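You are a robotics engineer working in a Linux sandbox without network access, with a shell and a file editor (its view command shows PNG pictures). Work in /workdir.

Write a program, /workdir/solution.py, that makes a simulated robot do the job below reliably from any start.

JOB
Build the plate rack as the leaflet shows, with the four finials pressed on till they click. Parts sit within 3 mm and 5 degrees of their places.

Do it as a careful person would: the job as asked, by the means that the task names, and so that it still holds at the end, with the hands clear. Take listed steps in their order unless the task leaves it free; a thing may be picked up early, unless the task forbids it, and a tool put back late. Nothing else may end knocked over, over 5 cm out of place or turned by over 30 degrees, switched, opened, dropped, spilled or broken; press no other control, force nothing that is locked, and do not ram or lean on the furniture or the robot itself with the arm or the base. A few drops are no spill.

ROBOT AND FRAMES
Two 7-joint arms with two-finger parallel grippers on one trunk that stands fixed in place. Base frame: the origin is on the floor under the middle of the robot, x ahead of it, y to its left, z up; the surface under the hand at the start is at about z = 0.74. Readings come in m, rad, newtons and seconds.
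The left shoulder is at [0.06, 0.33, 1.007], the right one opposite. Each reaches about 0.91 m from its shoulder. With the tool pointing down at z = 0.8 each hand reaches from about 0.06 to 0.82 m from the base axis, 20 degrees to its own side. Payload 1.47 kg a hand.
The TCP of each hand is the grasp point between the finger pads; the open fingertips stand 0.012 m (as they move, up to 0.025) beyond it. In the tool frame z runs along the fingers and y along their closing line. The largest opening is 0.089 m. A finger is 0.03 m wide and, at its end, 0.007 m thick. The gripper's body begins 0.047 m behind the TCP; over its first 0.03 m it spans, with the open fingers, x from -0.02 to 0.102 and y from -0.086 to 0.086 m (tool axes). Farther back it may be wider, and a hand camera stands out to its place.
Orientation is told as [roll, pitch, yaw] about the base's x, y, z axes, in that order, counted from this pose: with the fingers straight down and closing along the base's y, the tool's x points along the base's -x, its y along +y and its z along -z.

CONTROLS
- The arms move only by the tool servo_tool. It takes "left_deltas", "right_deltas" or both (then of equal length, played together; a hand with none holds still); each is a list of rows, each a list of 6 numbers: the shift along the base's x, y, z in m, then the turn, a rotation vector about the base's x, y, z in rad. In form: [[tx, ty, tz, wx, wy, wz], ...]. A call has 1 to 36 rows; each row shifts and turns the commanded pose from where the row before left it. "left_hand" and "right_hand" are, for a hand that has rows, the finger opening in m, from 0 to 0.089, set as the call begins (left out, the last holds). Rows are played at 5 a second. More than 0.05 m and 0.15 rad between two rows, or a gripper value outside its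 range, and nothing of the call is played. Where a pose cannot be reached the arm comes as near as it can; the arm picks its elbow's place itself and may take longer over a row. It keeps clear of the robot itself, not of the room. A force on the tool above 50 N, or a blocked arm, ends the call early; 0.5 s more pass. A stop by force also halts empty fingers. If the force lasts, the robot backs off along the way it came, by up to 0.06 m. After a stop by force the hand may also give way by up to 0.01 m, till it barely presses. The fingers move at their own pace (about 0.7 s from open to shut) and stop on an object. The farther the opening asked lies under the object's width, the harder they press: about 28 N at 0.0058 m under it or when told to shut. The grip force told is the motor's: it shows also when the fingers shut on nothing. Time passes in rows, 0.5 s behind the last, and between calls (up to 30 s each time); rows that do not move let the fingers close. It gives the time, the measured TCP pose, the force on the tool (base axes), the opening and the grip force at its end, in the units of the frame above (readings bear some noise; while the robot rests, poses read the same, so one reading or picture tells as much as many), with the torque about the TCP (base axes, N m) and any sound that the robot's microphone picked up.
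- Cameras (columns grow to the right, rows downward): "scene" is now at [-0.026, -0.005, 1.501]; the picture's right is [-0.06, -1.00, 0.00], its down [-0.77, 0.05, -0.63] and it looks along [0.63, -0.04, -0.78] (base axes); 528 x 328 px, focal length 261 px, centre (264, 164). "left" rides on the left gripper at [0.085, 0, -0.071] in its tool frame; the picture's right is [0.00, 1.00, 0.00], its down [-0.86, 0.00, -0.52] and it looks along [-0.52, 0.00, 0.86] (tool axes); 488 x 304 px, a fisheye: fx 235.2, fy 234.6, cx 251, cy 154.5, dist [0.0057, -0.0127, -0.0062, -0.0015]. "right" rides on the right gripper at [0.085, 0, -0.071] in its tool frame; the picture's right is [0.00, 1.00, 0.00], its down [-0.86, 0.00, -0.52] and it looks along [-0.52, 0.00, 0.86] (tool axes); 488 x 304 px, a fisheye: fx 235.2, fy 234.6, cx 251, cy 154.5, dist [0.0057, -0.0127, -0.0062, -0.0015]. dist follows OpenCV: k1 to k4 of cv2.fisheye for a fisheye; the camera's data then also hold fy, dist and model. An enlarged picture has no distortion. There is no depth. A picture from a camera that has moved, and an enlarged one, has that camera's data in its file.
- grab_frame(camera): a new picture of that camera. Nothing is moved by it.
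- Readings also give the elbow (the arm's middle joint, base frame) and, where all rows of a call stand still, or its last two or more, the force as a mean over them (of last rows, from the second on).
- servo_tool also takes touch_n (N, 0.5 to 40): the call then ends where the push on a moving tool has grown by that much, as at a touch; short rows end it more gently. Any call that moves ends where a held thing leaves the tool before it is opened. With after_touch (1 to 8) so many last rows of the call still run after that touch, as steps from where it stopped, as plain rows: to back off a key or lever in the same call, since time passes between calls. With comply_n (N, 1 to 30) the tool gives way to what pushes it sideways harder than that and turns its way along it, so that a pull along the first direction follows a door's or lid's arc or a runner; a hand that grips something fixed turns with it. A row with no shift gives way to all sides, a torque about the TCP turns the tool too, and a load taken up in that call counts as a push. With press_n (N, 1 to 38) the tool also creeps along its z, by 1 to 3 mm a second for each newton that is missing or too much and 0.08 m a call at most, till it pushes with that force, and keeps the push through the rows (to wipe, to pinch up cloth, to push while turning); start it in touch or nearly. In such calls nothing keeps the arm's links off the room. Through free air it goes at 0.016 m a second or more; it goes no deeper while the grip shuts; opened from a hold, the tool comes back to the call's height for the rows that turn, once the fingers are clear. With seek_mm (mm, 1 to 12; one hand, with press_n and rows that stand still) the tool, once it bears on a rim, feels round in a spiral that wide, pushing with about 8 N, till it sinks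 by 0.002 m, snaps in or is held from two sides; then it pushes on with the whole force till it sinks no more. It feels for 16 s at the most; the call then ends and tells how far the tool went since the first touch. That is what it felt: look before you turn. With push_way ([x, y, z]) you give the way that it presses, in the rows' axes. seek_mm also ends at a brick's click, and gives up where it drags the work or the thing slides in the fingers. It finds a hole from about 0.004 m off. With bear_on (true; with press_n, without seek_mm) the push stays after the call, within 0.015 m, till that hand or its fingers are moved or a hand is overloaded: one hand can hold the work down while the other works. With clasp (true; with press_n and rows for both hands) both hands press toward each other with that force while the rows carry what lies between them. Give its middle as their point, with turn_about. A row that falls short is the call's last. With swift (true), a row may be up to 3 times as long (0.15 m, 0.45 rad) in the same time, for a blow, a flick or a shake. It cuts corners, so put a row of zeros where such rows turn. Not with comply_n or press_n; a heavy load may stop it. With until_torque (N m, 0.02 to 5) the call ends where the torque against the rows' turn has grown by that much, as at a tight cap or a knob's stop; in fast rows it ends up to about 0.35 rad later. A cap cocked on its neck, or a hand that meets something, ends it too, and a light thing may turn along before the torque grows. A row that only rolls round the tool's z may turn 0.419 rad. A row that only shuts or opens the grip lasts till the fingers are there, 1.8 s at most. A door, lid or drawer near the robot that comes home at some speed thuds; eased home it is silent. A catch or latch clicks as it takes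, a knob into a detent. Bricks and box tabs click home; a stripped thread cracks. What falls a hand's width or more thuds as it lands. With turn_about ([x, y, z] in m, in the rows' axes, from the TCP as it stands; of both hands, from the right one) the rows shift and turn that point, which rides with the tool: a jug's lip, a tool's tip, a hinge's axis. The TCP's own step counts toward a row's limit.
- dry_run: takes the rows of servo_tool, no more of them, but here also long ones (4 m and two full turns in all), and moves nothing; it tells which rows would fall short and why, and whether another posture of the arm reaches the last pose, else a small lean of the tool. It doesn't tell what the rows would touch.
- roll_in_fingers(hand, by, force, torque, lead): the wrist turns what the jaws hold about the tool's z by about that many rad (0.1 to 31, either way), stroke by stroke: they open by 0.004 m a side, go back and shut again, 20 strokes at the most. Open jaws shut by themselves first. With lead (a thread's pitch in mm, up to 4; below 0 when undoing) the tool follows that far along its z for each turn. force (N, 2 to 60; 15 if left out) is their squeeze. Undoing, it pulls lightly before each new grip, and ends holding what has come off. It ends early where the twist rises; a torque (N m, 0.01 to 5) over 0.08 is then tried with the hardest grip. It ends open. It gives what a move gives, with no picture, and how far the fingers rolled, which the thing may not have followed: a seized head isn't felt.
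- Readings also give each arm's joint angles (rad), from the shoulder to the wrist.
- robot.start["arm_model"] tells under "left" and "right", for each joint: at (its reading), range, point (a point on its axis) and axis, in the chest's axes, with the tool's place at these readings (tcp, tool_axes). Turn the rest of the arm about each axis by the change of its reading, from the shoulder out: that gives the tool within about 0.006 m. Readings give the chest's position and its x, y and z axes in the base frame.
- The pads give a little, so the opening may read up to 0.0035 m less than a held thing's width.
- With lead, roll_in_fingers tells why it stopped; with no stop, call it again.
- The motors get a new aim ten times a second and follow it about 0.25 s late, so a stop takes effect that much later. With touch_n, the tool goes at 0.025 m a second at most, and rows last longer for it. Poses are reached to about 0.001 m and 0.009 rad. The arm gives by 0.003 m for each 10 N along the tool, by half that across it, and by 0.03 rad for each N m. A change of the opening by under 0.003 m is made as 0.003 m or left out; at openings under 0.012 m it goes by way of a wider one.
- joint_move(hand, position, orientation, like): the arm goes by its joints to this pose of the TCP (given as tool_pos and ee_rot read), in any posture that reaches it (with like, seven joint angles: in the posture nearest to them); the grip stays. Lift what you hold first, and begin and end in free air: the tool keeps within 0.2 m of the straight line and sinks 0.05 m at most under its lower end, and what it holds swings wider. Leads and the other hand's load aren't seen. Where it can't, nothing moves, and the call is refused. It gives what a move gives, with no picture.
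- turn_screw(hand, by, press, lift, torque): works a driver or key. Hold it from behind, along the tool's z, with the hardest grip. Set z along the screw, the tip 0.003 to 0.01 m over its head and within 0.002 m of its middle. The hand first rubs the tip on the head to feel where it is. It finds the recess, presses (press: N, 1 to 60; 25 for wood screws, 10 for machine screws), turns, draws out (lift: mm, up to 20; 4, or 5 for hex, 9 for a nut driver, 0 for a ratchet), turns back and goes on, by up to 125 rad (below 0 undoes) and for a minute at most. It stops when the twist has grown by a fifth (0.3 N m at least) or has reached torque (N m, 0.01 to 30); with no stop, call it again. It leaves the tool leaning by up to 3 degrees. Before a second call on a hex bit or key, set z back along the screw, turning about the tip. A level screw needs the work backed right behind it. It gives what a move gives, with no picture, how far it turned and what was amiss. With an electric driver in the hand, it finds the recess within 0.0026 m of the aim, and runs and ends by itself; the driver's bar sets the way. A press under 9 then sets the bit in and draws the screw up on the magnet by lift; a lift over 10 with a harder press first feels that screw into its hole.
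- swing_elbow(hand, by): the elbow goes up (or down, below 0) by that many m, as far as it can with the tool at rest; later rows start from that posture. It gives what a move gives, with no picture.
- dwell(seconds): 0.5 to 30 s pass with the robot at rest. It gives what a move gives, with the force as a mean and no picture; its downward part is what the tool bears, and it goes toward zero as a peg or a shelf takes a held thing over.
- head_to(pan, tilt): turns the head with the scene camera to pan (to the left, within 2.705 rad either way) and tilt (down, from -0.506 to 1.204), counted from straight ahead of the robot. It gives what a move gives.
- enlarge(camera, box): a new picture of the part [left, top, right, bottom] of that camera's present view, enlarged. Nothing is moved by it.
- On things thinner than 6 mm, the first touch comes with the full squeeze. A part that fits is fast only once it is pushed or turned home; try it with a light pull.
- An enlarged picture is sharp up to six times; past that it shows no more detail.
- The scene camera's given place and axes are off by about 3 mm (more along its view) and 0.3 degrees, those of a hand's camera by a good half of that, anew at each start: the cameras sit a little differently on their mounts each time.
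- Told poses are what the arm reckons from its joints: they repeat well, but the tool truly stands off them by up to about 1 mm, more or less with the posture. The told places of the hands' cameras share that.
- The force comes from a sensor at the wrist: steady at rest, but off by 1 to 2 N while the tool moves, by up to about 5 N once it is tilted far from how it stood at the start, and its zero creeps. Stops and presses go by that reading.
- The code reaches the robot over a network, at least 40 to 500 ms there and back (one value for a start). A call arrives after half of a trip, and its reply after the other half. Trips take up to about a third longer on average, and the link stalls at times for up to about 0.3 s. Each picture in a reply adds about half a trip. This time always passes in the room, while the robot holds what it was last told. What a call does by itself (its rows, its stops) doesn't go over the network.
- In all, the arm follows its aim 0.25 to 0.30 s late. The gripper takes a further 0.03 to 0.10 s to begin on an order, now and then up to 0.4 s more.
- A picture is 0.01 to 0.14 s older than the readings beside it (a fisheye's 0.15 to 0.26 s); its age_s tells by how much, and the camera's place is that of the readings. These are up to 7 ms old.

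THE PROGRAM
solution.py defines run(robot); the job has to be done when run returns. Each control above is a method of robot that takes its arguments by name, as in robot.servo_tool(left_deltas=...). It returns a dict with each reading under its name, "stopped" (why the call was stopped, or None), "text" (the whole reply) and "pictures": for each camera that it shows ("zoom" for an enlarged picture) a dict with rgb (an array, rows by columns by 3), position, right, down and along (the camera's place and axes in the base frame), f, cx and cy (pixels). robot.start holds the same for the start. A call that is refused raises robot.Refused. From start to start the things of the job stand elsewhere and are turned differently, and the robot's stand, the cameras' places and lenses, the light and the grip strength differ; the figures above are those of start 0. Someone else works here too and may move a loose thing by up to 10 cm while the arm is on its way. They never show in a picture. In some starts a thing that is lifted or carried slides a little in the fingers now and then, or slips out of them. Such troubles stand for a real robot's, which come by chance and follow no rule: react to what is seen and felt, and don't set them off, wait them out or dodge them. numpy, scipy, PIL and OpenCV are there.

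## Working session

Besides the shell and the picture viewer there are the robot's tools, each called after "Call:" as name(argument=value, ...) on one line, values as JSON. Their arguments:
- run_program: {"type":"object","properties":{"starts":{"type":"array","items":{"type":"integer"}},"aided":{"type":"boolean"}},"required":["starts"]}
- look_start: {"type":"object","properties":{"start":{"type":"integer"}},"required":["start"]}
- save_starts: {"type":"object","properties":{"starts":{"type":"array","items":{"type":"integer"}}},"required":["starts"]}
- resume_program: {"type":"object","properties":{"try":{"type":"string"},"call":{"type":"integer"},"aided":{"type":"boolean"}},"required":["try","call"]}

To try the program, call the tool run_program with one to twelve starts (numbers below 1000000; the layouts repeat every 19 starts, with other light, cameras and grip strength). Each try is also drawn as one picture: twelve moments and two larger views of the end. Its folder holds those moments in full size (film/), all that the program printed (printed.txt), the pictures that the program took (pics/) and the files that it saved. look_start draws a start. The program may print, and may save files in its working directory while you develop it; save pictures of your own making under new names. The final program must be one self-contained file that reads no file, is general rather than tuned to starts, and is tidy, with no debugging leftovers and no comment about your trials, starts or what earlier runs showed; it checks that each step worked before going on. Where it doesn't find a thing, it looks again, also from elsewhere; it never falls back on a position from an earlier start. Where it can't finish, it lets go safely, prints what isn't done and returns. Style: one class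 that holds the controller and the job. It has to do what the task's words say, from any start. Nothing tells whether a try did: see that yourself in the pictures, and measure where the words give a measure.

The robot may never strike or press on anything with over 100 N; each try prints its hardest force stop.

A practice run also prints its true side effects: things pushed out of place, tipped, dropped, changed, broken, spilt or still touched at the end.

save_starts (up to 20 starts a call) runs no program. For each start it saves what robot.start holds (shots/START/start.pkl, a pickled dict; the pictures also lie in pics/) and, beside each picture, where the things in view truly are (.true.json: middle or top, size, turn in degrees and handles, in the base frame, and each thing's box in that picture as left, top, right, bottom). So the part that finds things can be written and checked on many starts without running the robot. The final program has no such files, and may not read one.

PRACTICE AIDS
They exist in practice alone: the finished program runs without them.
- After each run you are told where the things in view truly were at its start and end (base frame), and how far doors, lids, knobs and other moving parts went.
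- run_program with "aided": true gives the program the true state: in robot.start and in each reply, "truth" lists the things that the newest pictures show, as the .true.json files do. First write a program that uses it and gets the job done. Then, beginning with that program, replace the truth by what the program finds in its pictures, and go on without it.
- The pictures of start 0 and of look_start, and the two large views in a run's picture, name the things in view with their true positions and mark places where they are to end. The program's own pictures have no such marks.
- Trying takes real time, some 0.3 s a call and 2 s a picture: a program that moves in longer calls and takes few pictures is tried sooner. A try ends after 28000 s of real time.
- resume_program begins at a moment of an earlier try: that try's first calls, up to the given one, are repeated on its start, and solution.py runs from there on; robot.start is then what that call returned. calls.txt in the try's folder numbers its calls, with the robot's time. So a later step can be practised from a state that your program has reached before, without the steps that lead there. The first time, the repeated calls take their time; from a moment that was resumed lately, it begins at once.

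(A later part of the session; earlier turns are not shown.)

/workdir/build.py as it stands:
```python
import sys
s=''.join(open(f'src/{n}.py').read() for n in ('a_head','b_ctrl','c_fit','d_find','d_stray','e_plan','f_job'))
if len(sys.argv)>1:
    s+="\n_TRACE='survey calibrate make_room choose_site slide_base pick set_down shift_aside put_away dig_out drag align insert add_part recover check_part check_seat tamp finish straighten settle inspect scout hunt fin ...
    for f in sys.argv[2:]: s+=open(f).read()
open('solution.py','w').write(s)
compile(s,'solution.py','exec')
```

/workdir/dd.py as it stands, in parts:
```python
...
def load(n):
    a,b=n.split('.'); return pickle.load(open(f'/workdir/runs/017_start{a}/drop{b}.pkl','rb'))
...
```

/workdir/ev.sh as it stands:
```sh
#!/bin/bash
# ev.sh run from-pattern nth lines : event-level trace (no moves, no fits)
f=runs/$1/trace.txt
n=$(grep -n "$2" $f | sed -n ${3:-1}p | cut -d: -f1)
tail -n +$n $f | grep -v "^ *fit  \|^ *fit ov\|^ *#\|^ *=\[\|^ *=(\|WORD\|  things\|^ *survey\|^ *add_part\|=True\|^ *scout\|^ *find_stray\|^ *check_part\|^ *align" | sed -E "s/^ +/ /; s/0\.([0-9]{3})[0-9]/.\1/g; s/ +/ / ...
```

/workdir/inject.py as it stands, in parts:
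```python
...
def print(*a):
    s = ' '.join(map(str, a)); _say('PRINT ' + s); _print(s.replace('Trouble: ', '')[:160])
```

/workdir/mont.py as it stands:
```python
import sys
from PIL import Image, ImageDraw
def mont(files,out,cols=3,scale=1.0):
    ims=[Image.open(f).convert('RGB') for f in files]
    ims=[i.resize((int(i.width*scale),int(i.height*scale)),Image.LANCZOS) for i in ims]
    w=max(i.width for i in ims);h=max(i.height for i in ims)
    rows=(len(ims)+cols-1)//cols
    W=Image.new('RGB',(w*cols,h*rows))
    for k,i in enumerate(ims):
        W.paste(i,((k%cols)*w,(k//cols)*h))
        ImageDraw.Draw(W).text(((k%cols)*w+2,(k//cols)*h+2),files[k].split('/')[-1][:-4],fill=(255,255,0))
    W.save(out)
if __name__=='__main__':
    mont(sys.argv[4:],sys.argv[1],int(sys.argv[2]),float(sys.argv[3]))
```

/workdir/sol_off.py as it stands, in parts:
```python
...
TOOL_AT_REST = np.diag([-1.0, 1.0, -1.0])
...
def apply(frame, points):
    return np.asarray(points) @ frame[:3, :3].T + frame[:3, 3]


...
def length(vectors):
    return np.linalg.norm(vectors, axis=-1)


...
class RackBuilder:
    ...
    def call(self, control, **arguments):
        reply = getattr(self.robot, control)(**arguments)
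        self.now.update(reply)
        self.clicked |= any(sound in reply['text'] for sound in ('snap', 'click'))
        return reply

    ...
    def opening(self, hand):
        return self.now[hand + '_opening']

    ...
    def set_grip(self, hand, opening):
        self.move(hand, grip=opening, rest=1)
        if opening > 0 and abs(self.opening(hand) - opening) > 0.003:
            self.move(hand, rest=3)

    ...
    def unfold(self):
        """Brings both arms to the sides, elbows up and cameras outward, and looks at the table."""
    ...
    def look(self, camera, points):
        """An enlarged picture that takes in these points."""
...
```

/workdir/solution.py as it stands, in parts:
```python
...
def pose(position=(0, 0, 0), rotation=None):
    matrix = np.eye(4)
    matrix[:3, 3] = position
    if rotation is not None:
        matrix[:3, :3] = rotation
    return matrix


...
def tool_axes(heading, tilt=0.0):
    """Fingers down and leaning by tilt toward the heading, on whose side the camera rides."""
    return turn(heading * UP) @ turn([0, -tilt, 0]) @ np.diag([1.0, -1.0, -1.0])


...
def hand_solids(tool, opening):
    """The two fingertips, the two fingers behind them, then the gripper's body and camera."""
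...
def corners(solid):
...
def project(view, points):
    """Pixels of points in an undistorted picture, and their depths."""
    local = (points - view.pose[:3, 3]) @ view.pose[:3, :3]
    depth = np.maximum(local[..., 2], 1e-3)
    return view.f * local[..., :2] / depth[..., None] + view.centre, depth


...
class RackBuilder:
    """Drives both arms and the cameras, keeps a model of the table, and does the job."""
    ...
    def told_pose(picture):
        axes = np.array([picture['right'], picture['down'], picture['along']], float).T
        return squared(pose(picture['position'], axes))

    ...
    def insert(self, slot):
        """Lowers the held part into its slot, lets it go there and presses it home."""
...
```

View /workdir/m.png

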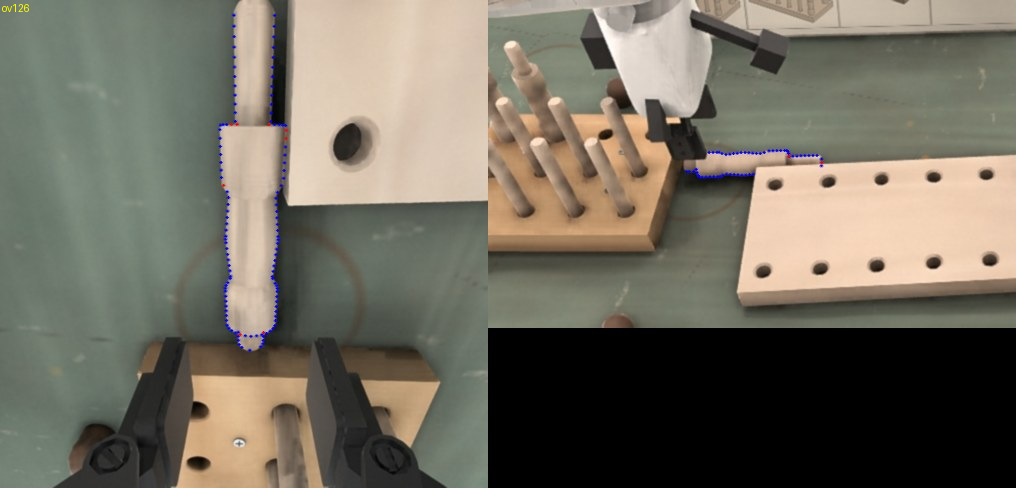

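```bash
cd /workdir && cat > hv.py <<'EOF'
import sys,json,re,numpy as np,cv2,importlib
sys.path.insert(0,'.')
import solution as L
def draw(png,tool,opening,scale=2):
    j=json.load(open(png[:-4]+'.json')); im=cv2.imread(png); im=cv2.resize(im,None,fx=scale,fy=scale,interpolation=cv2.INTER_CUBIC)
    v=L.SimpleNamespace(pose=L.RackBuilder.told_pose(j),f=j['f']*scale,centre=np.array([j['cx'],j['cy']])*scale)
    for fr,half,_ in L.hand_solids(tool,opening)[4:]:
        c=L.project(v,L.corners((fr,half,False)))[0].astype(int).reshape(4,2,2)
        for k in range(4):
            for a,b in((c[k,0],c[k,1]),(c[k,0],c[k-1,0]),(c[k,1],c[k-1,1])): cv2.line(im,tuple(map(int,a)),tuple(map(int,b)),(0,0,255),1,cv2.LINE_AA)
    return im
if __name__=='__main__':
    im=draw('runs/019_start11/pics/198_zoom.png',L.pose((0.6264,0.3264,0.8155),L.tool_axes(np.radians(-88))),0.0446)
    cv2.imwrite('m.png',im)
EOF
python3 build.py; ls runs/019_start11/pics | grep "^19" | tr '\n' ' '; python3 hv.py
```

```text
192_zoom.json 192_zoom.png Traceback (most recent call last):
  File "/workdir/hv.py", line 13, in <module>
    im=draw('runs/019_start11/pics/198_zoom.png',L.pose((0.6264,0.3264,0.8155),L.tool_axes(np.radians(-88))),0.0446)
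  File "/workdir/hv.py", line 5, in draw
    j=json.load(open(png[:-4]+'.json')); im=cv2.imread(png); im=cv2.resize(im,None,fx=scale,fy=scale,interpolation=cv2.INTER_CUBIC)
                ~~~~^^^^^^^^^^^^^^^^^^
FileNotFoundError: [Errno 2] No such file or directory: 'runs/019_start11/pics/198_zoom.json'
```

View /workdir/m.png

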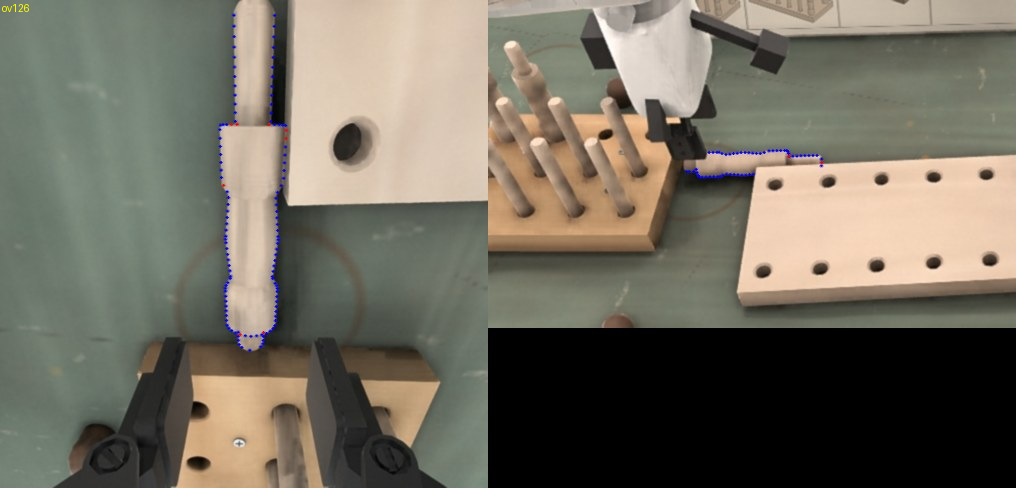

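```bash
cd /workdir && cat build.py; cat > probe1.py <<'EOF'

def _over(S,hand,name):
    tool=S.tool(hand)
    pts=np.concatenate([corners(s) for s in hand_solids(tool,S.opening(hand))])
    v=S.look('scene',np.r_[pts,apply(tool,[(0,0,-0.3)])])
    _pk.dump((v,tool,S.opening(hand)),open(name+'.pkl','wb'))
def _build(S):
    S.unfold()
    S.lens['scene']=S.robot.grab_frame(camera='scene')['pictures']['scene']
    eye=S.told_pose(S.lens['scene'])[:3,3]
    p=np.array([0.42,0.0,1.05]); sight=(p-eye)/length(p-eye)
    z=np.array([0,1.0,0]); z-=sight*(z@sight); z/=length(z)
    for name,y in (('a',sight),('b',np.cross(z,sight)),('c',-np.cross(z,sight))):
        R=np.c_[np.cross(y,z),y,z]
        ang=Rotation.from_matrix(R@TOOL_AT_REST).as_euler('xyz')
        try:
            r=S.call('joint_move',hand='right',position=(p+0.1*z).tolist(),orientation=ang.tolist())
            S.aim['right']=S.tool('right')
            for o in (0.033,0.089):
                S.set_grip('right',o); S.call('dwell',seconds=0.5); _over(S,'right',name+str(int(o*1000)))
        except S.robot.Refused as e: print(name,e)
    print(S.robot.dry_run(right_deltas=[[0,0,-0.05,0,0,0],[0.6,0,0,0,0,0],[-0.6,0,0,0,0,0]]))
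    print(S.robot.dry_run(right_deltas=[[0,0,-0.05,0,0,0]])['text'])
RackBuilder.build=_build
EOF
python3 build.py dev probe1.py
```

```text
import sys
s=''.join(open(f'src/{n}.py').read() for n in ('a_head','b_ctrl','c_fit','d_find','d_stray','e_plan','f_job'))
if len(sys.argv)>1:
    s+="\n_TRACE='survey calibrate make_room choose_site slide_base pick set_down shift_aside put_away dig_out drag align insert add_part recover check_part check_seat tamp finish straighten settle inspect scout hunt find_stray'.split()\n"+open('src/z_dev.py').read()
    for f in sys.argv[2:]: s+=open(f).read()
open('solution.py','w').write(s)
compile(s,'solution.py','exec')
```

Call:
run_program(starts=[0])

```text
start 0: the program ran to its end; ended at 41 s after 28 calls; force stops 0; side effects: none; picture: runs/020_start0/film.png
truly, at the start (base frame, m): plate rack base middle [0.694, 0.003, 0.751], turned -89.0 degrees; corner post middle [0.703, 0.369, 0.818], turned -90.0 degrees; corner post middle [0.703, 0.323, 0.818], turned -90.0 degrees; corner post middle [0.703, 0.277, 0.818], turned -90.0 degrees; corner post middle [0.703, 0.231, 0.818], turned -90.0 degrees; dowel middle [0.655, 0.369, 0.804], turned -90.0 degrees; dowel middle [0.655, 0.323, 0.804], turned -90.0 degrees; dowel middle [0.655, 0.277, 0.804], turned -90.0 degrees; dowel middle [0.655, 0.231, 0.804], turned -90.0 degrees; dowel middle [0.607, 0.369, 0.804], turned -90.0 degrees; dowel middle [0.607, 0.323, 0.804], turned -90.0 degrees; dowel middle [0.607, 0.277, 0.804], turned -90.0 degrees; dowel middle [0.607, 0.231, 0.804], turned -90.0 degrees; drilled top rail middle [0.715, -0.223, 0.76], turned 0.0 degrees; walnut cap strip middle [0.717, -0.327, 0.756], turned 1.0 degrees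; drilled top rail middle [0.715, -0.281, 0.76], turned 0.0 degrees
truly, at the end (base frame, m): plate rack base middle [0.694, 0.003, 0.751], turned -89.0 degrees; corner post middle [0.703, 0.369, 0.818], turned -90.0 degrees; corner post middle [0.703, 0.323, 0.818], turned -90.0 degrees; corner post middle [0.703, 0.277, 0.818], turned -90.0 degrees; corner post middle [0.703, 0.231, 0.818], turned -90.0 degrees; dowel middle [0.655, 0.369, 0.804], turned -90.0 degrees; dowel middle [0.655, 0.323, 0.804], turned -90.0 degrees; dowel middle [0.655, 0.277, 0.804], turned -90.0 degrees; dowel middle [0.655, 0.231, 0.804], turned -90.0 degrees; dowel middle [0.607, 0.369, 0.804], turned -90.0 degrees; dowel middle [0.607, 0.323, 0.804], turned -90.0 degrees; dowel middle [0.607, 0.277, 0.804], turned -90.0 degrees; dowel middle [0.607, 0.231, 0.804], turned -90.0 degrees; drilled top rail middle [0.715, -0.223, 0.76], turned 0.0 degrees; walnut cap strip middle [0.717, -0.327, 0.756], turned 1.0 degrees; drilled top rail middle [0.715, -0.281, 0.76], turned 0.0 degrees
{'stopped': None, 'text': 'right hand would fall short: row 2, 3 (row 2: the arm is stretched; short by 0.262 m and 0.0 rad; another posture of the arm reaches the last pose)', 'right hand would fall short': 'row 2, 3 (row 2: the arm is stretched; short by 0.262 m and 0.0 rad; another posture of the arm reaches the last pose)', 'pictures': {}}
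every row is in reach
real 34 cpu 1
```

```bash
cd /workdir && python3 build.py && cat > hv.py <<'EOF'
import sys,pickle,numpy as np,cv2
import solution as L
ims=[]
for n in sys.argv[1:]:
    v,tool,o=pickle.load(open(f'runs/020_start0/{n}.pkl','rb')); s=1.5
    im=cv2.resize(np.clip(v.rgb,0,255).astype(np.uint8)[...,::-1],None,fx=s,fy=s,interpolation=cv2.INTER_CUBIC).copy()
    for fr,half,_ in L.hand_solids(tool,o):
        c=((L.project(v,L.corners((fr,half,False)))[0]+.5)*s).astype(int).reshape(4,2,2)
        for k in range(4):
            for a,b in((c[k,0],c[k,1]),(c[k,0],c[k-1,0]),(c[k,1],c[k-1,1])): cv2.line(im,tuple(map(int,a)),tuple(map(int,b)),(0,0,255),1,cv2.LINE_AA)
    ims.append(im)
cv2.imwrite('m.png',np.vstack([np.hstack(ims[k:k+2]) for k in range(0,len(ims),2)]))
EOF
ls runs/020_start0; python3 hv.py a33 b33 c33 c89
```

```text
a33.pkl
a89.pkl
b33.pkl
b89.pkl
c33.pkl
c89.pkl
calls.txt
film
film.png
pics
printed.txt
solution.py
trace.txt
```

View /workdir/m.png

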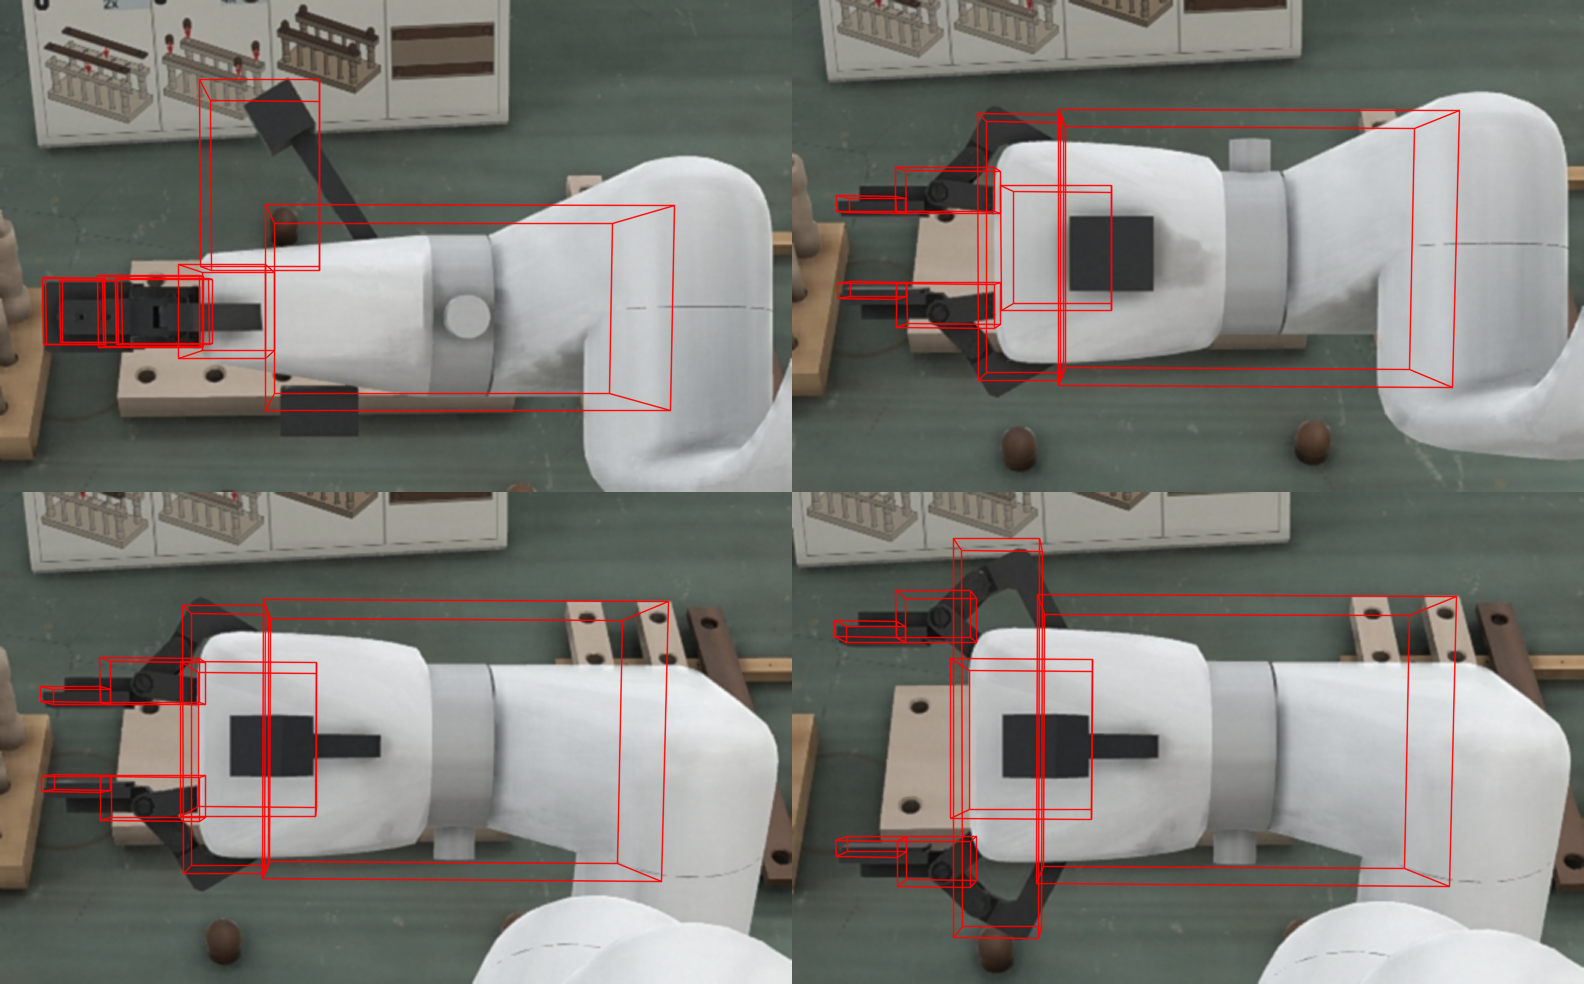

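```bash
cd /workdir
./ev.sh 019_start9 "INJECT rail" 1 14 170;  n=$(grep -n "PRINT Trouble: the fingers met" runs/019_start9/trace.txt | head -1 | cut -d: -f1); sed -n $((n-7)),${n}p runs/019_start9/trace.txt | sed -E 's/ +/ /g' | cut -c1-200;  grep "things" runs/019_start9/trace.txt | tail -1 | cut -c1-600
```

```text
 INJECT rail@[.759 -.155 .905 y7.2 l0.4]
 T rail [ 0.782 -0.104 0.76 ] y168 t0 [0.752, 0.768]
 T rail [ 0.771 -0.132 0.766] y-10 t90 [0.752, 0.78]
PRINT Trouble: INJ rail.
recover
 hunt rail
 =rail@[.772 -.123 .764 y170.1 l89.2]
 =rail@[.772 -.139 .761 y170.1 l89.6]
 settle rail@[.772 -.139 .761 y170.1 l89.6]
 shift_aside rail@[.783 -.103 .749 y168.5 l2.4]
 =False
 shift_aside rail@[.772 -.139 .761 y170.1 l89.6]
 =False
 dig_out rail@[.783 -.103 .749 y168.5 l2.4]
 pick rail@[0.7829 -0.0993 0.7512 y-8.9 l0.1] [0.6092 0.1058 0.8460 y92.2 l0.0] plan(right c=1.17 o=0.034 w=0.028 take=[-0.0362 0.0000 0.0304 h0.0 t14.3]) t=447
 #206 r n7 [0.7469 -0.0942 0.8312 h-8.8 t14.6] F[-0.3 0. -0.3] o0.0336 
 check_part right rail@[0.7829 -0.0993 0.7512 y-8.9 l0.1] t=454
 fit ov065 rail q0.97 n281 d[-0.3 0.2 -0. 7.3 -1.9 0.6]
 #209 r n2 [0.7467 -0.0933 0.8214 h-8.8 t14.6] F[-0.1 0.2 -0.4] o0.0336 
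 WORD stopped in row 7 (right hand): the force on the tool changed by as much as was asked; the commanded pose now lies on the row's line, as far along as t
 #210 r n11 T3.5 [0.7469 -0.0936 0.7967 h-8.9 t14.6] F[-0.3 0.3 0.2] o0.0336 STOP 7 (righttouch 
PRINT Trouble: the fingers met something on their way to a rail.
    things base@[0.5592 0.1039 0.7390 y92.2 l0.0] holder@[0.7049 0.4009 0.7390 y-90.0 l0.0] strip@[0.7769 -0.2486 0.7427 y-0.3 l0.8] strip@[0.7674 -0.3454 0.7350 y178.7 l0.9] finial@[0.8792 0.2398 0.7390 y-0.0 l0.0] finial@[0.5916 -0.1196 0.7390 y-0.0 l0.0] finial@[0.4119 0.2101 0.7390 y0.0 l0.0] finial@[0.4130 0.0299 0.7390 y0.0 l0.0] rail@[0.7707 -0.1399 0.7637 y170.1 l90.5] rail@[0.7821 -0.0992 0.7514 y-8.9 l0.6]
```

```bash
cd /workdir; sed -n '/INJECT rail/,$p' runs/019_start9/trace.txt | grep -v "^ *fit  \|^ *#" | sed -n 22,60p | sed -E 's/ +/ /g' | cut -c1-150;  python3 mont.py m.png 1 1.0 runs/019_start9/ov065.jpg
```

```text
 fit ov042 rail q0.77 n555 d[ -3.8 -0.9 -3.1 566.8 -26.9 28.2]
 fit ov043 rail q0.83 n524 d[ -6.3 -6.7 3.6 -523.1 -0.8 49.2]
 fit ov044 rail q0.52 n466 d[-1.6 -5.8 -3.5 46.5 5.4 14.1]
 =rail@[0.7727 -0.1234 0.7644 y170.1 l89.2]
 scout [ 0.7713 -0.1313 0.7645] 0.1700 t=351
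 =(ns,ns,ns)
 find_stray (ns,ns,ns) rail [ 0.7713 -0.1313 0.7645] 0.1700 0.6500 t=381
 fit ov045 rail q0.84 n521 d[ 12.3 10. 0.7 -10.4 11.6 -1.4]
 fit ov046 rail q0.82 n556 d[ 5. 4.4 3.9 575.4 14.9 -7.2]
 fit ov047 rail q0.79 n556 d[ 8.9 6.5 -4.9 -530.8 9.1 -9.5]
 fit ov048 rail q0.51 n407 d[ 7. 5. -0.8 -1.9 -12.7 -12. ]
 fit ov049 rail q0.80 n566 d[-0.6 -0.6 0.9 14.9 -6.8 22.1]
 fit ov050 rail q0.76 n569 d[ -0.6 0.2 -1.6 437.6 -15.3 18.3]
 fit ov051 rail q0.80 n566 d[ -0.6 0. 1. -583.7 0. 23.5]
 fit ov052 rail q0.42 n492 d[ 4. -6.6 -3.6 -460.1 -1.3 6. ]
 =rail@[0.7725 -0.1396 0.7610 y170.1 l89.6]
 settle rail@[0.7725 -0.1396 0.7610 y170.1 l89.6] t=381
 shift_aside rail@[0.7836 -0.1035 0.7494 y168.5 l2.4] t=381
 =False
 shift_aside rail@[0.7725 -0.1396 0.7610 y170.1 l89.6] t=381
 =False
 dig_out rail@[0.7836 -0.1035 0.7494 y168.5 l2.4] t=381
 shift_aside rail@[0.7725 -0.1396 0.7610 y170.1 l89.6] [ 0.7835 -0.1038 0.7574] t=381
 =False
 drag rail@[0.7836 -0.1035 0.7494 y168.5 l2.4] t=381
 TRUTH rail [ 0.782 -0.098 0.761] y171 t11 [0.746, 0.775]
 WORD stopped in row 12 (right hand): the force on the tool changed by as much as was asked; the commanded pose now lies on the row's line, as far alo
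 TRUTH rail [ 0.783 -0.1 0.76 ] y171 t0 [0.752, 0.768]
 =True
add_part rail t=399
 hunt rail t=399
 scout [ 0.8142 -0.0296 0.759 ] 0.2000 t=399
 =(ns,ns,ns)
 find_stray (ns,ns,ns) rail [ 0.8142 -0.0296 0.759 ] 0.2500 0.5500 t=422
 fit ov053 rail q0.95 n502 d[ -0.9 0. -5.1 208.3 37.3 7.1]
 fit ov054 rail q0.74 n572 d[ -1. -0.9 -4.5 286.5 27.3 24.7]
 fit ov055 rail q1.00 n582 d[ -0.8 -2.3 -4.4 -315.2 37.5 -6.1]
 fit ov056 rail q0.42 n567 d[ 3.5 -4.5 3.4 287.2 6.5 -29.9]
 =rail@[0.7829 -0.0991 0.7509 y-8.9 l0.5]
```

View /workdir/m.png

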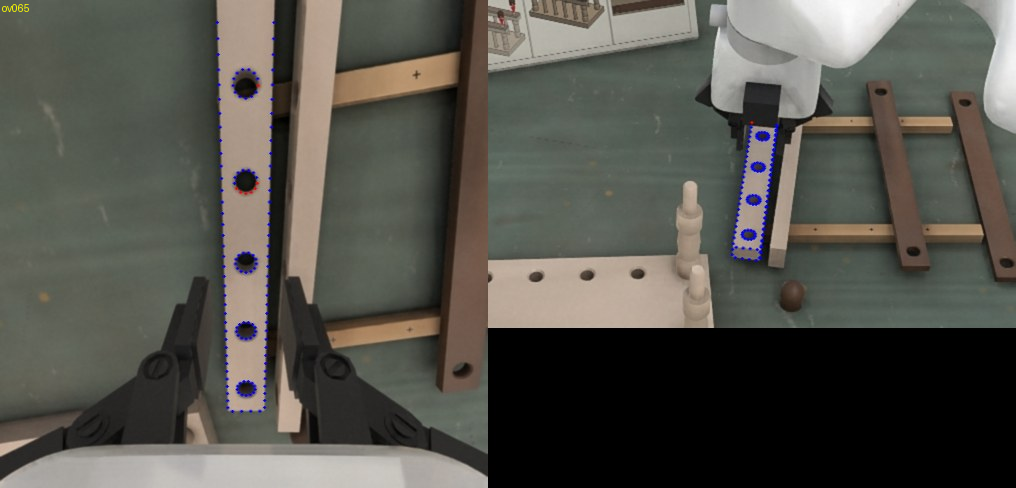

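```bash
cd /workdir; ./ev.sh 019_start5 "INJECT dowel" 1 75 140 | grep -v "^ T \|^recover\|tamp\|check_seat" | head -60
```

```text
 INJECT dowel@[.599 .114 .901 y102.7 l0.2]
PRINT Trouble: INJ dowel.
 hunt dowel
 =dowel@[.380 -.760 .761 y-89.4 l85.4]
PRINT Trouble: the left hand did not reach its place.
PRINT Trouble: the left arm was stopped: stopped in row 3 (left hand): the arm was blocked (hand on the other arm); the commanded pose is no
 hunt dowel
PRINT Trouble: a dowel is nowhere to be seen.
 hunt dowel
 =dowel@[.320 -.803 .753 y-89.7 l90.4]
 =dowel@[.244 .248 .741 y-179.4 l90.6]
PRINT Trouble: a dowel is nowhere to be seen.
PRINT GAVE UP dowel the same step failed again and again
GAVEUP
 pick dowel@[.557 .468 .746 y-89.8 l0.0] [.599 .114 .748 y102.4 l0.0] plan(left c=0.05 o=0.033 w=0.013 )
 insert (.025,-.050,.008)
 INJECT dowel@[.585 .234 .900 y114.7 l0.2]
 SOUND heard: thud
PRINT Trouble: INJ dowel.
 hunt dowel
 =dowel@[.556 .291 .746 y-102.2 l90.5]
 =dowel@[.557 .292 .746 y77.6 l90.2]
 settle dowel@[.557 .292 .746 y77.6 l90.2]
 pick dowel@[.444 .316 .746 y77.6 l89.8] [.523 -.004 .748 y102.4 l0.0] plan(left c=1.71 o=0.033 w=0.013 )
 insert (-.075,.050,.008)
PRINT Trouble: the dowel in the hand and the rack cannot be made out.
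 put_away
 set_down [.322 .570 .740 y0.0 l0.0]
 hunt finial
 =finial@[.379 .149 .738 y0.0 l3.0]
 =finial@[.379 .149 .738 y-0.0 l0.2]
 settle finial@[.379 .149 .738 y-0.0 l0.2]
 pick dowel@[.324 .568 .740 y-0.0 l0.0] [.599 .114 .748 y102.4 l0.0] plan(left c=0.74 o=0.033 w=0.013 )
 insert (.025,-.050,.008)
PRINT Trouble: the left hand did not reach its place.
```

```bash
cd /workdir; f=runs/019_start5/trace.txt; n=$(grep -n "PRINT Trouble: the dowel in the hand" $f | head -1 | cut -d: -f1); sed -n $((n-19)),${n}p $f | sed -E 's/ +/ /g' | cut -c1-200; echo; n=$(grep -n "PRINT Trouble: the left hand did not" $f | sed -n 2p | cut -d: -f1); sed -n $((n-22)),${n}p $f | sed -E 's/ +/ /g' | cut -c1-260
```

```text
 fit ov197 dowel q1.00 n268 d[ -0.2 -1.1 -3. -28.3 3.9 0. ]
 =dowel@[0.5572 0.2924 0.7468 y77.6 l90.2]
 settle dowel@[0.5572 0.2924 0.7468 y77.6 l90.2] t=1436
 pick dowel@[0.4447 0.3163 0.7465 y77.6 l89.8] [0.5236 -0.0045 0.7481 y102.4 l0.0] plan(left c=1.71 o=0.033 w=0.013 take=[-0.0203 0.0096 0.0517 h-25.3 t74.5]) t=1436
 #684 l n7 [0.4953 0.3056 0.8183 h-12.0 t15.0] F[-0.2 0. 0.1] o0.0325 
 check_part left dowel@[0.4447 0.3163 0.7465 y77.6 l89.8] t=1442
 fit ov198 dowel q1.00 n134 d[ 0.1 -0.2 -0. -0. -0. -0.2]
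 #687 l n2 [0.4951 0.3058 0.8083 h-12.0 t15.0] F[ 0.1 -0.1 -0.1] o0.0325 
 #688 l n11 T3.5 [0.4955 0.3053 0.7685 h-12.1 t15.0] F[ 0. -0.2 0.1] o0.0325 
 #689 l n1 [0.4957 0.3054 0.7682 h-12.1 t15.0] F[-0.3 -0.1 -0.1] o0.0123 
 TRUTH dowel [0.499 0.304 0.781] y-102 t90 [0.774, 0.788]
 #690 l n5 [0.4948 0.3053 0.8028 h-12.0 t15.0] F[-0.2 0. -0.2] o0.0123 
 insert (-0.0750,0.0500,0.0080) t=1450
 align (-0.0750,0.0500,0.0080) t=1450
 TRUTH dowel [ 0.525 -0.003 0.933] y-21 t180 [0.876, 0.991]
 #691 l n20 [0.5037 0.0016 0.9281 h-13.7 t74.8] F[0.5 0.6 0.3] o0.0123 
 #692 l n3 [0.5024 0.0003 0.9290 h-13.7 t74.8] F[0.6 0.5 0.1] o0.0123 
 fit ov199 base q0.35 n422 d[-0.1 1.1 -0. 0. 0. 2.7] | dowel q0.78 n70 d[1. 0. 1.3 0.1 2.2 0.2]
 fit ov200 base q0.34 n425 d[-0.1 1.2 -0. 0. -0. 4.7] | dowel q0.79 n64 d[ 1.3 0.1 0.7 0.1 11.5 0.5]
PRINT Trouble: the dowel in the hand and the rack cannot be made out.

 pick dowel@[0.3244 0.5688 0.7401 y-0.0 l0.0] [0.5998 0.1148 0.7481 y102.4 l0.0] plan(left c=0.74 o=0.033 w=0.013 take=[0.0014 0.0012 0.1321 h42.1 t11.5]) t=1520
 #724 l n13 [0.3257 0.5706 0.9224 h42.2 t11.3] F[ 0.2 -0.3 -0.2] o0.0328 
 check_part left dowel@[0.3244 0.5688 0.7401 y-0.0 l0.0] t=1527
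 fit ov220 dowel q1.00 n132 d[-0.2 0.2 -0. -0. -0. -0. ]
 #726 l n2 [0.3253 0.5707 0.9126 h42.2 t11.2] F[ 0.1 -0.4 0.1] o0.0328 
 #727 l n11 T3.5 [0.3248 0.5708 0.8720 h42.2 t11.2] F[ 0. -0.2 0. ] o0.0328 
 #728 l n1 [0.3248 0.5710 0.8722 h42.3 t11.6] F[-0.2 -0.2 0.4] o0.0123 
 TRUTH dowel [0.323 0.569 0.833] y-36 t180 [0.775, 0.89]
 #729 l n5 [0.3252 0.5709 0.9070 h42.3 t11.6] F[ 0. -0.2 -0.1] o0.0123 
 insert (0.0250,-0.0500,0.0080) t=1534
 align (0.0250,-0.0500,0.0080) t=1534
 TRUTH dowel [0.598 0.115 0.932] y-100 t180 [0.874, 0.99]
 #730 l n20 [0.6009 0.1138 1.0088 h-21.3 t11.3] F[0. 0. 0.3] o0.0123 
 fit ov221 base q0.56 n1297 d[ 0.1 0.3 0. -0. -0. -0.2] | dowel q0.90 n199 d[ 0.1 0. 1. -1.5 3.2 -0.3]
 TRUTH dowel [0.622 0.08 0.82 ] y-117 t7 [0.761, 0.878]
 TRUTH rail [0.61 0.108 0.867] y107 t6 [0.846, 0.887]
 #733 l n3 [0.6007 0.1143 1.0081 h-21.3 t11.5] F[-0.1 -0.1 4.1] o0.0123 
 #734 l n3 [0.6014 0.1142 1.0079 h-21.7 t11.5] F[-0.4 -0.2 7.3] o0.0123 
 TRUTH dowel [0.597 0.114 0.931] y-100 t178 [0.873, 0.989]
 TRUTH dowel [0.589 0.151 0.92 ] y4 t26 [0.865, 0.975]
 TRUTH dowel [0.64 0.03 0.812] y-117 t10 [0.755, 0.87]
 #735 l n3 [0.6017 0.1137 1.0075 h-21.7 t11.5] F[-0.3 -0.5 9.5] o0.0123 
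PRINT Trouble: the left hand did not reach its place.
```

```bash
cd /workdir; f=runs/019_start5/trace.txt; python3 mont.py m.png 1 0.9 runs/019_start5/ov199.jpg runs/019_start5/ov221.jpg; n=$(grep -n "PRINT Trouble: the dowel in the hand" $f | head -1 | cut -d: -f1); head -$n $f | grep -n "TRUTH \(rail\|post\|base\)\|INJECT\|GAVE\|Trouble" | tail -22 | sed -E 's/ +/ /g' | cut -c1-120
```

```text
429: TRUTH rail [ 0.65 -0.42 0.783] y0 t0 [0.775, 0.791]
433: TRUTH rail [0.604 0.09 0.902] y103 t0 [0.894, 0.91]
436: TRUTH rail [0.602 0.091 0.897] y103 t0 [0.889, 0.905]
439: TRUTH rail [0.603 0.092 0.855] y103 t0 [0.847, 0.863]
453:PRINT Trouble: a rail is not where it was seen.
503: TRUTH rail [ 0.661 -0.168 0.795] y-3 t0 [0.787, 0.803]
507: TRUTH rail [0.506 0.069 0.902] y102 t0 [0.894, 0.91]
510: TRUTH rail [0.506 0.07 0.897] y102 t0 [0.888, 0.906]
513: TRUTH rail [0.506 0.07 0.855] y102 t0 [0.847, 0.863]
718: INJECT dowel@[0.5999 0.1148 0.9019 y102.7 l0.2]
721:PRINT Trouble: INJ dowel.
792:PRINT Trouble: the left hand did not reach its place.
798:PRINT Trouble: the left arm was stopped: stopped in row 3 (left hand): the arm was blocked (hand on the other arm); 
928:PRINT Trouble: a dowel is nowhere to be seen.
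1090:PRINT Trouble: a dowel is nowhere to be seen.
1091:PRINT GAVE UP dowel the same step failed again and again
1092:GAVEUP
1120: INJECT dowel@[0.5859 0.2343 0.9004 y114.7 l0.2]
1125:PRINT Trouble: INJ dowel.
1145: TRUTH post [0.576 0.221 0.815] y-112 t8 [0.748, 0.883]
1149: TRUTH rail [0.613 0.108 0.867] y108 t5 [0.848, 0.886]
1187:PRINT Trouble: the dowel in the hand and the rack cannot be made out.
```

View /workdir/m.png

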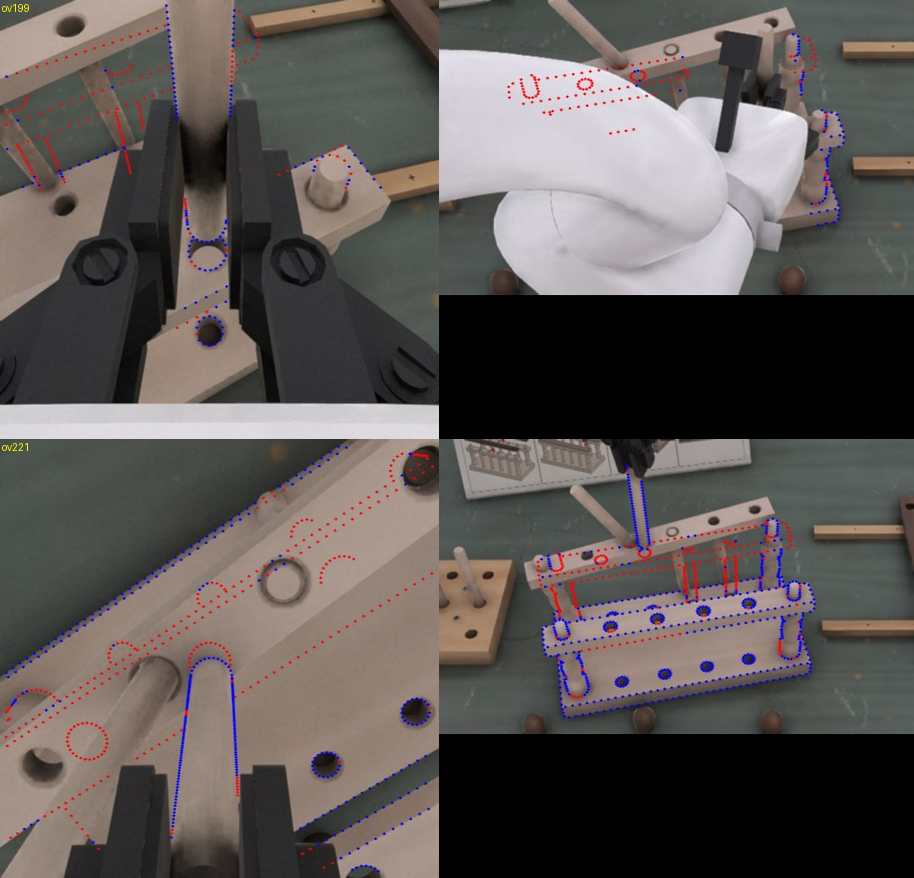

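```bash
cd /workdir; f=runs/019_start5/trace.txt; sed -n '714,752p;1118,1152p' $f | grep -v "^ *fit  " | sed -E 's/ +/ /g' | cut -c1-150
```

```text
 #418 l n5 [0.5561 0.4224 0.9129 h10.5 t20.0] F[ 0.4 0.1 -0.3] o0.0123 
 insert (0.0250,-0.0500,0.0080) t=776
 TRUTH dowel [0.599 0.115 0.959] y-122 t1 [0.902, 1.017]
 #419 l n11 [0.5978 0.1156 1.0326 h-21.6 t20.1] F[ 0.1 0.3 -0.4] o0.0123 
 INJECT dowel@[0.5999 0.1148 0.9019 y102.7 l0.2]
 TRUTH dowel [0.599 0.115 0.916] y-123 t0 [0.858, 0.974]
 #420 l n2 [0.5975 0.1158 1.0064 h-21.7 t20.0] F[ 0.3 0.1 -0.4] o0.0244 
PRINT Trouble: INJ dowel.
recover t=780
 #421 l n1 [0.5976 0.1158 1.0069 h-21.6 t20.0] F[ 0.2 0.2 -0.1] o0.0283 
 #422 l n7 [0.5976 0.1160 1.0570 h-21.6 t20.0] F[ 0.1 0.2 -0.5] o0.0283 
 survey t=783
 #423 l n17 [0.2493 0.5602 1.0508 h28.4 t0.0] F[ 0.1 0.1 -0.3] o0.0283 
 things base@[0.5565 0.0797 0.7401 y102.4 l0.0] holder@[0.6055 0.3996 0.7401 y-89.8 l0.0] strip@[0.6920 -0.3227 0.7270 y172.1 l13.8] strip@[0.7006 -0.
add_part dowel t=788
 hunt dowel t=788
 scout [0.5999 0.1148 0.7601] 0.2000 t=788
 #432 r n22 [0.6234 0.1339 0.9565 h39.2 t11.8] F[ 0.3 0.2 -0.8] o0.0888 
 #434 r n22 [0.2487 -0.5595 1.0504 h-28.8 t0.3] F[ 0.3 0.6 -0.4] o0.0888 
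 #435 l n18 [0.6485 0.0935 0.9532 h-21.8 t5.7] F[ 0. 0.2 -0.7] o0.0888 
 #436 l n3 [0.6480 0.0958 0.9521 h-21.7 t5.9] F[ 0.2 -0.1 -0.8] o0.0888 
 =(ns,ns,ns)
 find_stray (ns,ns,ns) dowel [0.5999 0.1148 0.7601] 0.2500 0.5500 t=809
 fit ov079 dowel q0.56 n161 d[ -1.4 0.8 0.4 -49.7 -103.5 0.2]
 fit ov080 dowel q0.49 n196 d[ -1.4 -0.6 -0.2 -42.6 93.5 -0.1]
 fit ov081 dowel q0.45 n169 d[ -1.1 -0.5 5.7 -16.9 -48.4 0. ]
 fit ov082 dowel q0.39 n208 d[ -0.8 0.6 -3.8 -19.6 52.5 -0.1]
 fit ov083 dowel q0.54 n142 d[ 0.2 1.4 -2.4 -43. -9.8 0.1]
 fit ov084 dowel q0.51 n148 d[ 0.3 -1.7 2.1 -39.1 10.8 -0.1]
 scout [0.7844 0.1481 0.7601] 0.2000 t=809
 TRUTH dowel [0.585 0.234 0.958] y-115 t0 [0.9, 1.015]
 #658 l n9 [0.5841 0.2341 1.0330 h-9.7 t19.7] F[ 0.3 0.4 -0.4] o0.0123 
 INJECT dowel@[0.5859 0.2343 0.9004 y114.7 l0.2]
 TRUTH dowel [0.538 0.231 0.765] y-18 t71 [0.738, 0.792]
 SOUND heard: thud
 WORD heard: thud
 #659 l n4 [0.5980 0.1158 1.0343 h-22.1 t19.4] F[ 0.1 -0.3 -0.2] o0.0244 heard: thud
PRINT Trouble: INJ dowel.
recover t=1384
 TRUTH dowel [0.5 0.305 0.746] y-102 t90 [0.739, 0.753]
 #660 l n1 [0.5980 0.1166 1.0329 h-22.5 t19.4] F[ 0.1 -0.1 -0.2] o0.0283 
 #661 l n7 [0.5981 0.1167 1.0837 h-22.5 t19.4] F[-0.1 -0.2 -0.1] o0.0283 
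 survey t=1388
 #662 l n17 [0.2496 0.5605 1.0491 h28.3 t0.4] F[-0.1 0. -0.5] o0.0283 
 things base@[0.5563 0.0795 0.7401 y102.4 l0.0] holder@[0.6056 0.3997 0.7401 y-89.8 l0.0] strip@[0.6958 -0.3244 0.7228 y172.2 l13.5] strip@[0.7047 -0.
add_part dowel t=1392
 hunt dowel t=1392
 scout [0.5859 0.2343 0.7601] 0.2000 t=1392
 TRUTH post [0.576 0.221 0.815] y-112 t8 [0.748, 0.883]
 TRUTH dowel [0.597 0.153 0.921] y4 t26 [0.866, 0.977]
 TRUTH dowel [0.624 0.081 0.82 ] y-117 t5 [0.762, 0.878]
 TRUTH dowel [0.642 0.031 0.812] y-118 t8 [0.754, 0.87]
 TRUTH rail [0.613 0.108 0.867] y108 t5 [0.848, 0.886]
 #671 r n24 [0.5807 0.2269 0.9601 h46.7 t23.2] F[ 1.2 -0.1 -0.6] o0.0888 
 TRUTH dowel [0.593 0.152 0.921] y4 t26 [0.866, 0.977]
 #673 r n24 [0.2502 -0.5609 1.0505 h-28.8 t0.6] F[ 0.9 0.4 -0.2] o0.0888 
```

```bash
cd /workdir; ./ev.sh 019_start0 "INJECT dowel" 1 90 140 | grep -v "^recover\|tamp\|check_seat\|^ T \(rail\|strip\)" | head -44
```

```text
 INJECT dowel@[.673 -.034 .886 y93.2 l0.4]
 T dowel [ 0.673 -0.034 0.921] y-109 t0 [0.863, 0.978]
PRINT Trouble: INJ dowel.
 T dowel [ 0.672 -0.033 0.921] y-109 t2 [0.863, 0.978]
 T dowel [0.584 0.075 0.768] y-23 t90 [0.759, 0.777]
 T dowel [0.581 0.076 0.768] y-24 t90 [0.761, 0.776]
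 hunt dowel
 =dowel@[.557 .023 .768 y155.8 l90.0]
 =dowel@[.604 .127 .768 y-24.2 l90.0]
 settle dowel@[.604 .127 .768 y-24.2 l90.0]
 shift_aside dowel@[.604 .127 .768 y-24.2 l90.0]
 pick dowel@[.604 .127 .768 y-24.2 l90.0] [.483 .120 .739 y0.0 l0.0] plan(left c=3.47 o=0.019 w=0.013 )
PRINT Trouble: there is no free way for the left hand.
 shift_aside dowel@[.604 .129 .768 y-24.0 l90.0]
 pick dowel@[.604 .129 .768 y-24.0 l90.0] [.483 .120 .739 y0.0 l0.0] plan(right c=3.51 o=0.019 w=0.013 )
PRINT Trouble: there is no free way for the right hand.
 shift_aside dowel@[.604 .129 .768 y-24.0 l90.0]
 pick dowel@[.604 .129 .768 y-24.0 l90.0] [.483 .120 .739 y0.0 l0.0] plan(left c=3.45 o=0.019 w=0.013 )
PRINT Trouble: there is no free way for the left hand.
PRINT GAVE UP dowel the same step failed again and again
GAVEUP
 pick dowel@[.605 .276 .745 y-89.9 l0.0] [.682 -.072 .747 y90.3 l0.0] plan(left c=0.16 o=0.033 w=0.013 )
 T dowel [0.606 0.276 0.839] y-90 t1 [0.781, 0.896]
 insert (-.075,-.050,.008)
 T dowel [ 0.679 -0.047 0.944] y-115 t1 [0.886, 1.001]
 T dowel [ 0.68 -0.05 0.943] y-115 t1 [0.886, 1.001]
PRINT Trouble: the left hand did not reach its place.
 T dowel [ 0.68 -0.049 0.947] y-115 t1 [0.889, 1.004]
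 T dowel [ 0.679 -0.049 0.95 ] y-115 t0 [0.892, 1.007]
 T dowel [ 0.678 -0.048 0.953] y-115 t1 [0.895, 1.01]
PRINT Trouble: the left hand did not reach its place.
 T dowel [ 0.679 -0.047 0.956] y-115 t1 [0.898, 1.014]
 T dowel [ 0.679 -0.047 0.959] y-115 t1 [0.901, 1.017]
 T dowel [ 0.68 -0.047 0.962] y-115 t1 [0.904, 1.02]
PRINT Trouble: the left hand did not reach its place.
 T dowel [ 0.679 -0.046 0.965] y-115 t1 [0.907, 1.023]
 T dowel [ 0.68 -0.045 0.968] y-115 t1 [0.911, 1.026]
PRINT Trouble: the left hand did not reach its place.
 T dowel [ 0.679 -0.044 0.973] y-115 t1 [0.916, 1.031]
 T dowel [ 0.678 -0.045 0.979] y-115 t1 [0.921, 1.037]
PRINT Trouble: the left hand did not reach its place.
PRINT GAVE UP dowel the same step failed again and again
GAVEUP
PRINT real 1009 cpu 229
```

```bash
cd /workdir; for s in 0 1 5; do f=runs/019_start$s/trace.txt; for n in $(grep -n "PRINT Trouble: .*\(not where it was\|does not sit\)" $f | cut -d: -f1); do echo "-- $s:$n"; sed -n $((n-7)),${n}p $f | sed -E 's/ +/ /g' | cut -c1-130; done; done
```

```text
-- 0:374
 fit ov052 base q0.93 n1008 d[ 0.3 0.4 0. -0. 0. -1.8]
 fit ov053 rail q0.95 n307 d[ 0. 0. -0.1 -0.2 0.4 -0. ]
add_part dowel t=410
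 pick dowel@[0.6059 0.2307 0.7458 y-89.9 l0.0] [0.6839 -0.0726 0.7478 y90.0 l0.0] plan(right c=0.15 o=0.033 w=0.013 take=[0.0042 -
 #193 r n14 [0.6017 0.2267 0.9276 h45.6 t28.6] F[-0.4 0. 0.2] o0.0319 
 check_part right dowel@[0.6059 0.2307 0.7458 y-89.9 l0.0] t=415
 fit ov054 dowel q0.40 n13 d[-0.7 0.7 -0. -2.3 -2.2 0. ]
PRINT Trouble: a dowel is not where it was seen.
-- 1:893
 #509 l n2 [0.6008 0.1095 0.8895 h-22.2 t0.3] F[ 2.5 -1.8 43.3] o0.0 
 TRUTH rail [0.579 0.134 0.856] y-87 t10 [0.845, 0.866]
 #510 l n10 [0.6023 0.1097 0.8901 h-22.6 t0.5] F[1.3 0.2 2.7] o0.0 
 #511 l n3 [0.5998 0.1111 0.9014 h-22.6 t0.5] F[ 0.1 -0.1 0.4] o0.0 
 check_seat dowel@[0.5989 0.1101 0.7502 y93.2 l0.0] t=930
 fit ov084 base q0.70 n1194 d[-0.1 0.9 0. -0. 0. -1.4]
 fit ov085 dowel q0.16 n79 d[ 0.1 -0. -0. -0.1 -0.1 0. ]
PRINT Trouble: the dowel does not sit in its place.
-- 1:992
 check_part left dowel@[0.3633 0.5700 0.7402 y0.0 l0.0] t=1043
 fit ov093 dowel q0.81 n99 d[-5.8 0.9 -0. 0. -0. 0. ]
add_part dowel t=1043
 pick dowel@[0.3575 0.5709 0.7402 y0.0 l0.0] [0.5971 0.1095 0.7482 y93.1 l0.0] plan(left c=0.34 o=0.033 w=0.013 take=[0.0014 0.001
 #572 l n18 [0.3590 0.5727 0.9227 h39.2 t11.7] F[ 0.3 -0.1 0.5] o0.0324 
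 check_part left dowel@[0.3575 0.5709 0.7402 y0.0 l0.0] t=1047
 fit ov094 dowel q0.22 n134 d[ 0.2 -0.3 -0. -0. -0. 0. ]
PRINT Trouble: a dowel is not where it was seen.
-- 1:1774
 fit ov144 strip q0.95 n209 d[-0.1 -0.1 -0.2 0.9 -0.3 0. ]
add_part strip t=1760
 shift_aside strip@[0.7936 -0.2004 0.7121 y4.7 l16.6] t=1760
 pick strip@[0.7936 -0.2004 0.7121 y4.7 l16.6] [0.6933 -0.3600 0.7402 y0.0 l0.0] plan(right c=0.09 o=0.048 w=0.028 take=[-0.0600 0
 #1100 r n18 [0.7331 -0.2051 0.8177 h4.9 t3.2] F[ 1. -0.4 -0.4] o0.0476 
 check_part right strip@[0.7936 -0.2004 0.7121 y4.7 l16.6] t=1766
 fit ov145 strip q0.38 n175 d[ 1.6 0.9 0.4 -2.9 -22.2 2.2]
PRINT Trouble: a strip is not where it was seen.
-- 5:453
 fit ov056 rail q0.95 n310 d[ 0. 0. 0.4 -0.2 2.8 0. ]
add_part rail t=490
 shift_aside rail@[0.6688 -0.1459 0.7642 y166.1 l20.3] t=490
 pick rail@[0.6688 -0.1459 0.7642 y166.1 l20.3] [0.6801 -0.4200 0.7401 y0.0 l0.0] plan(right c=0.00 o=0.048 w=0.028 take=[0.0300 0
 #243 r n23 [0.6396 -0.1420 0.8399 h-13.7 t4.5] F[0.4 0.6 0.2] o0.0479 
 check_part right rail@[0.6688 -0.1459 0.7642 y166.1 l20.3] t=497
 fit ov057 rail q0.00 n319 d[ -1.3 7.5 6.2 -82.7 -4.1 0.5]
PRINT Trouble: a rail is not where it was seen.
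```

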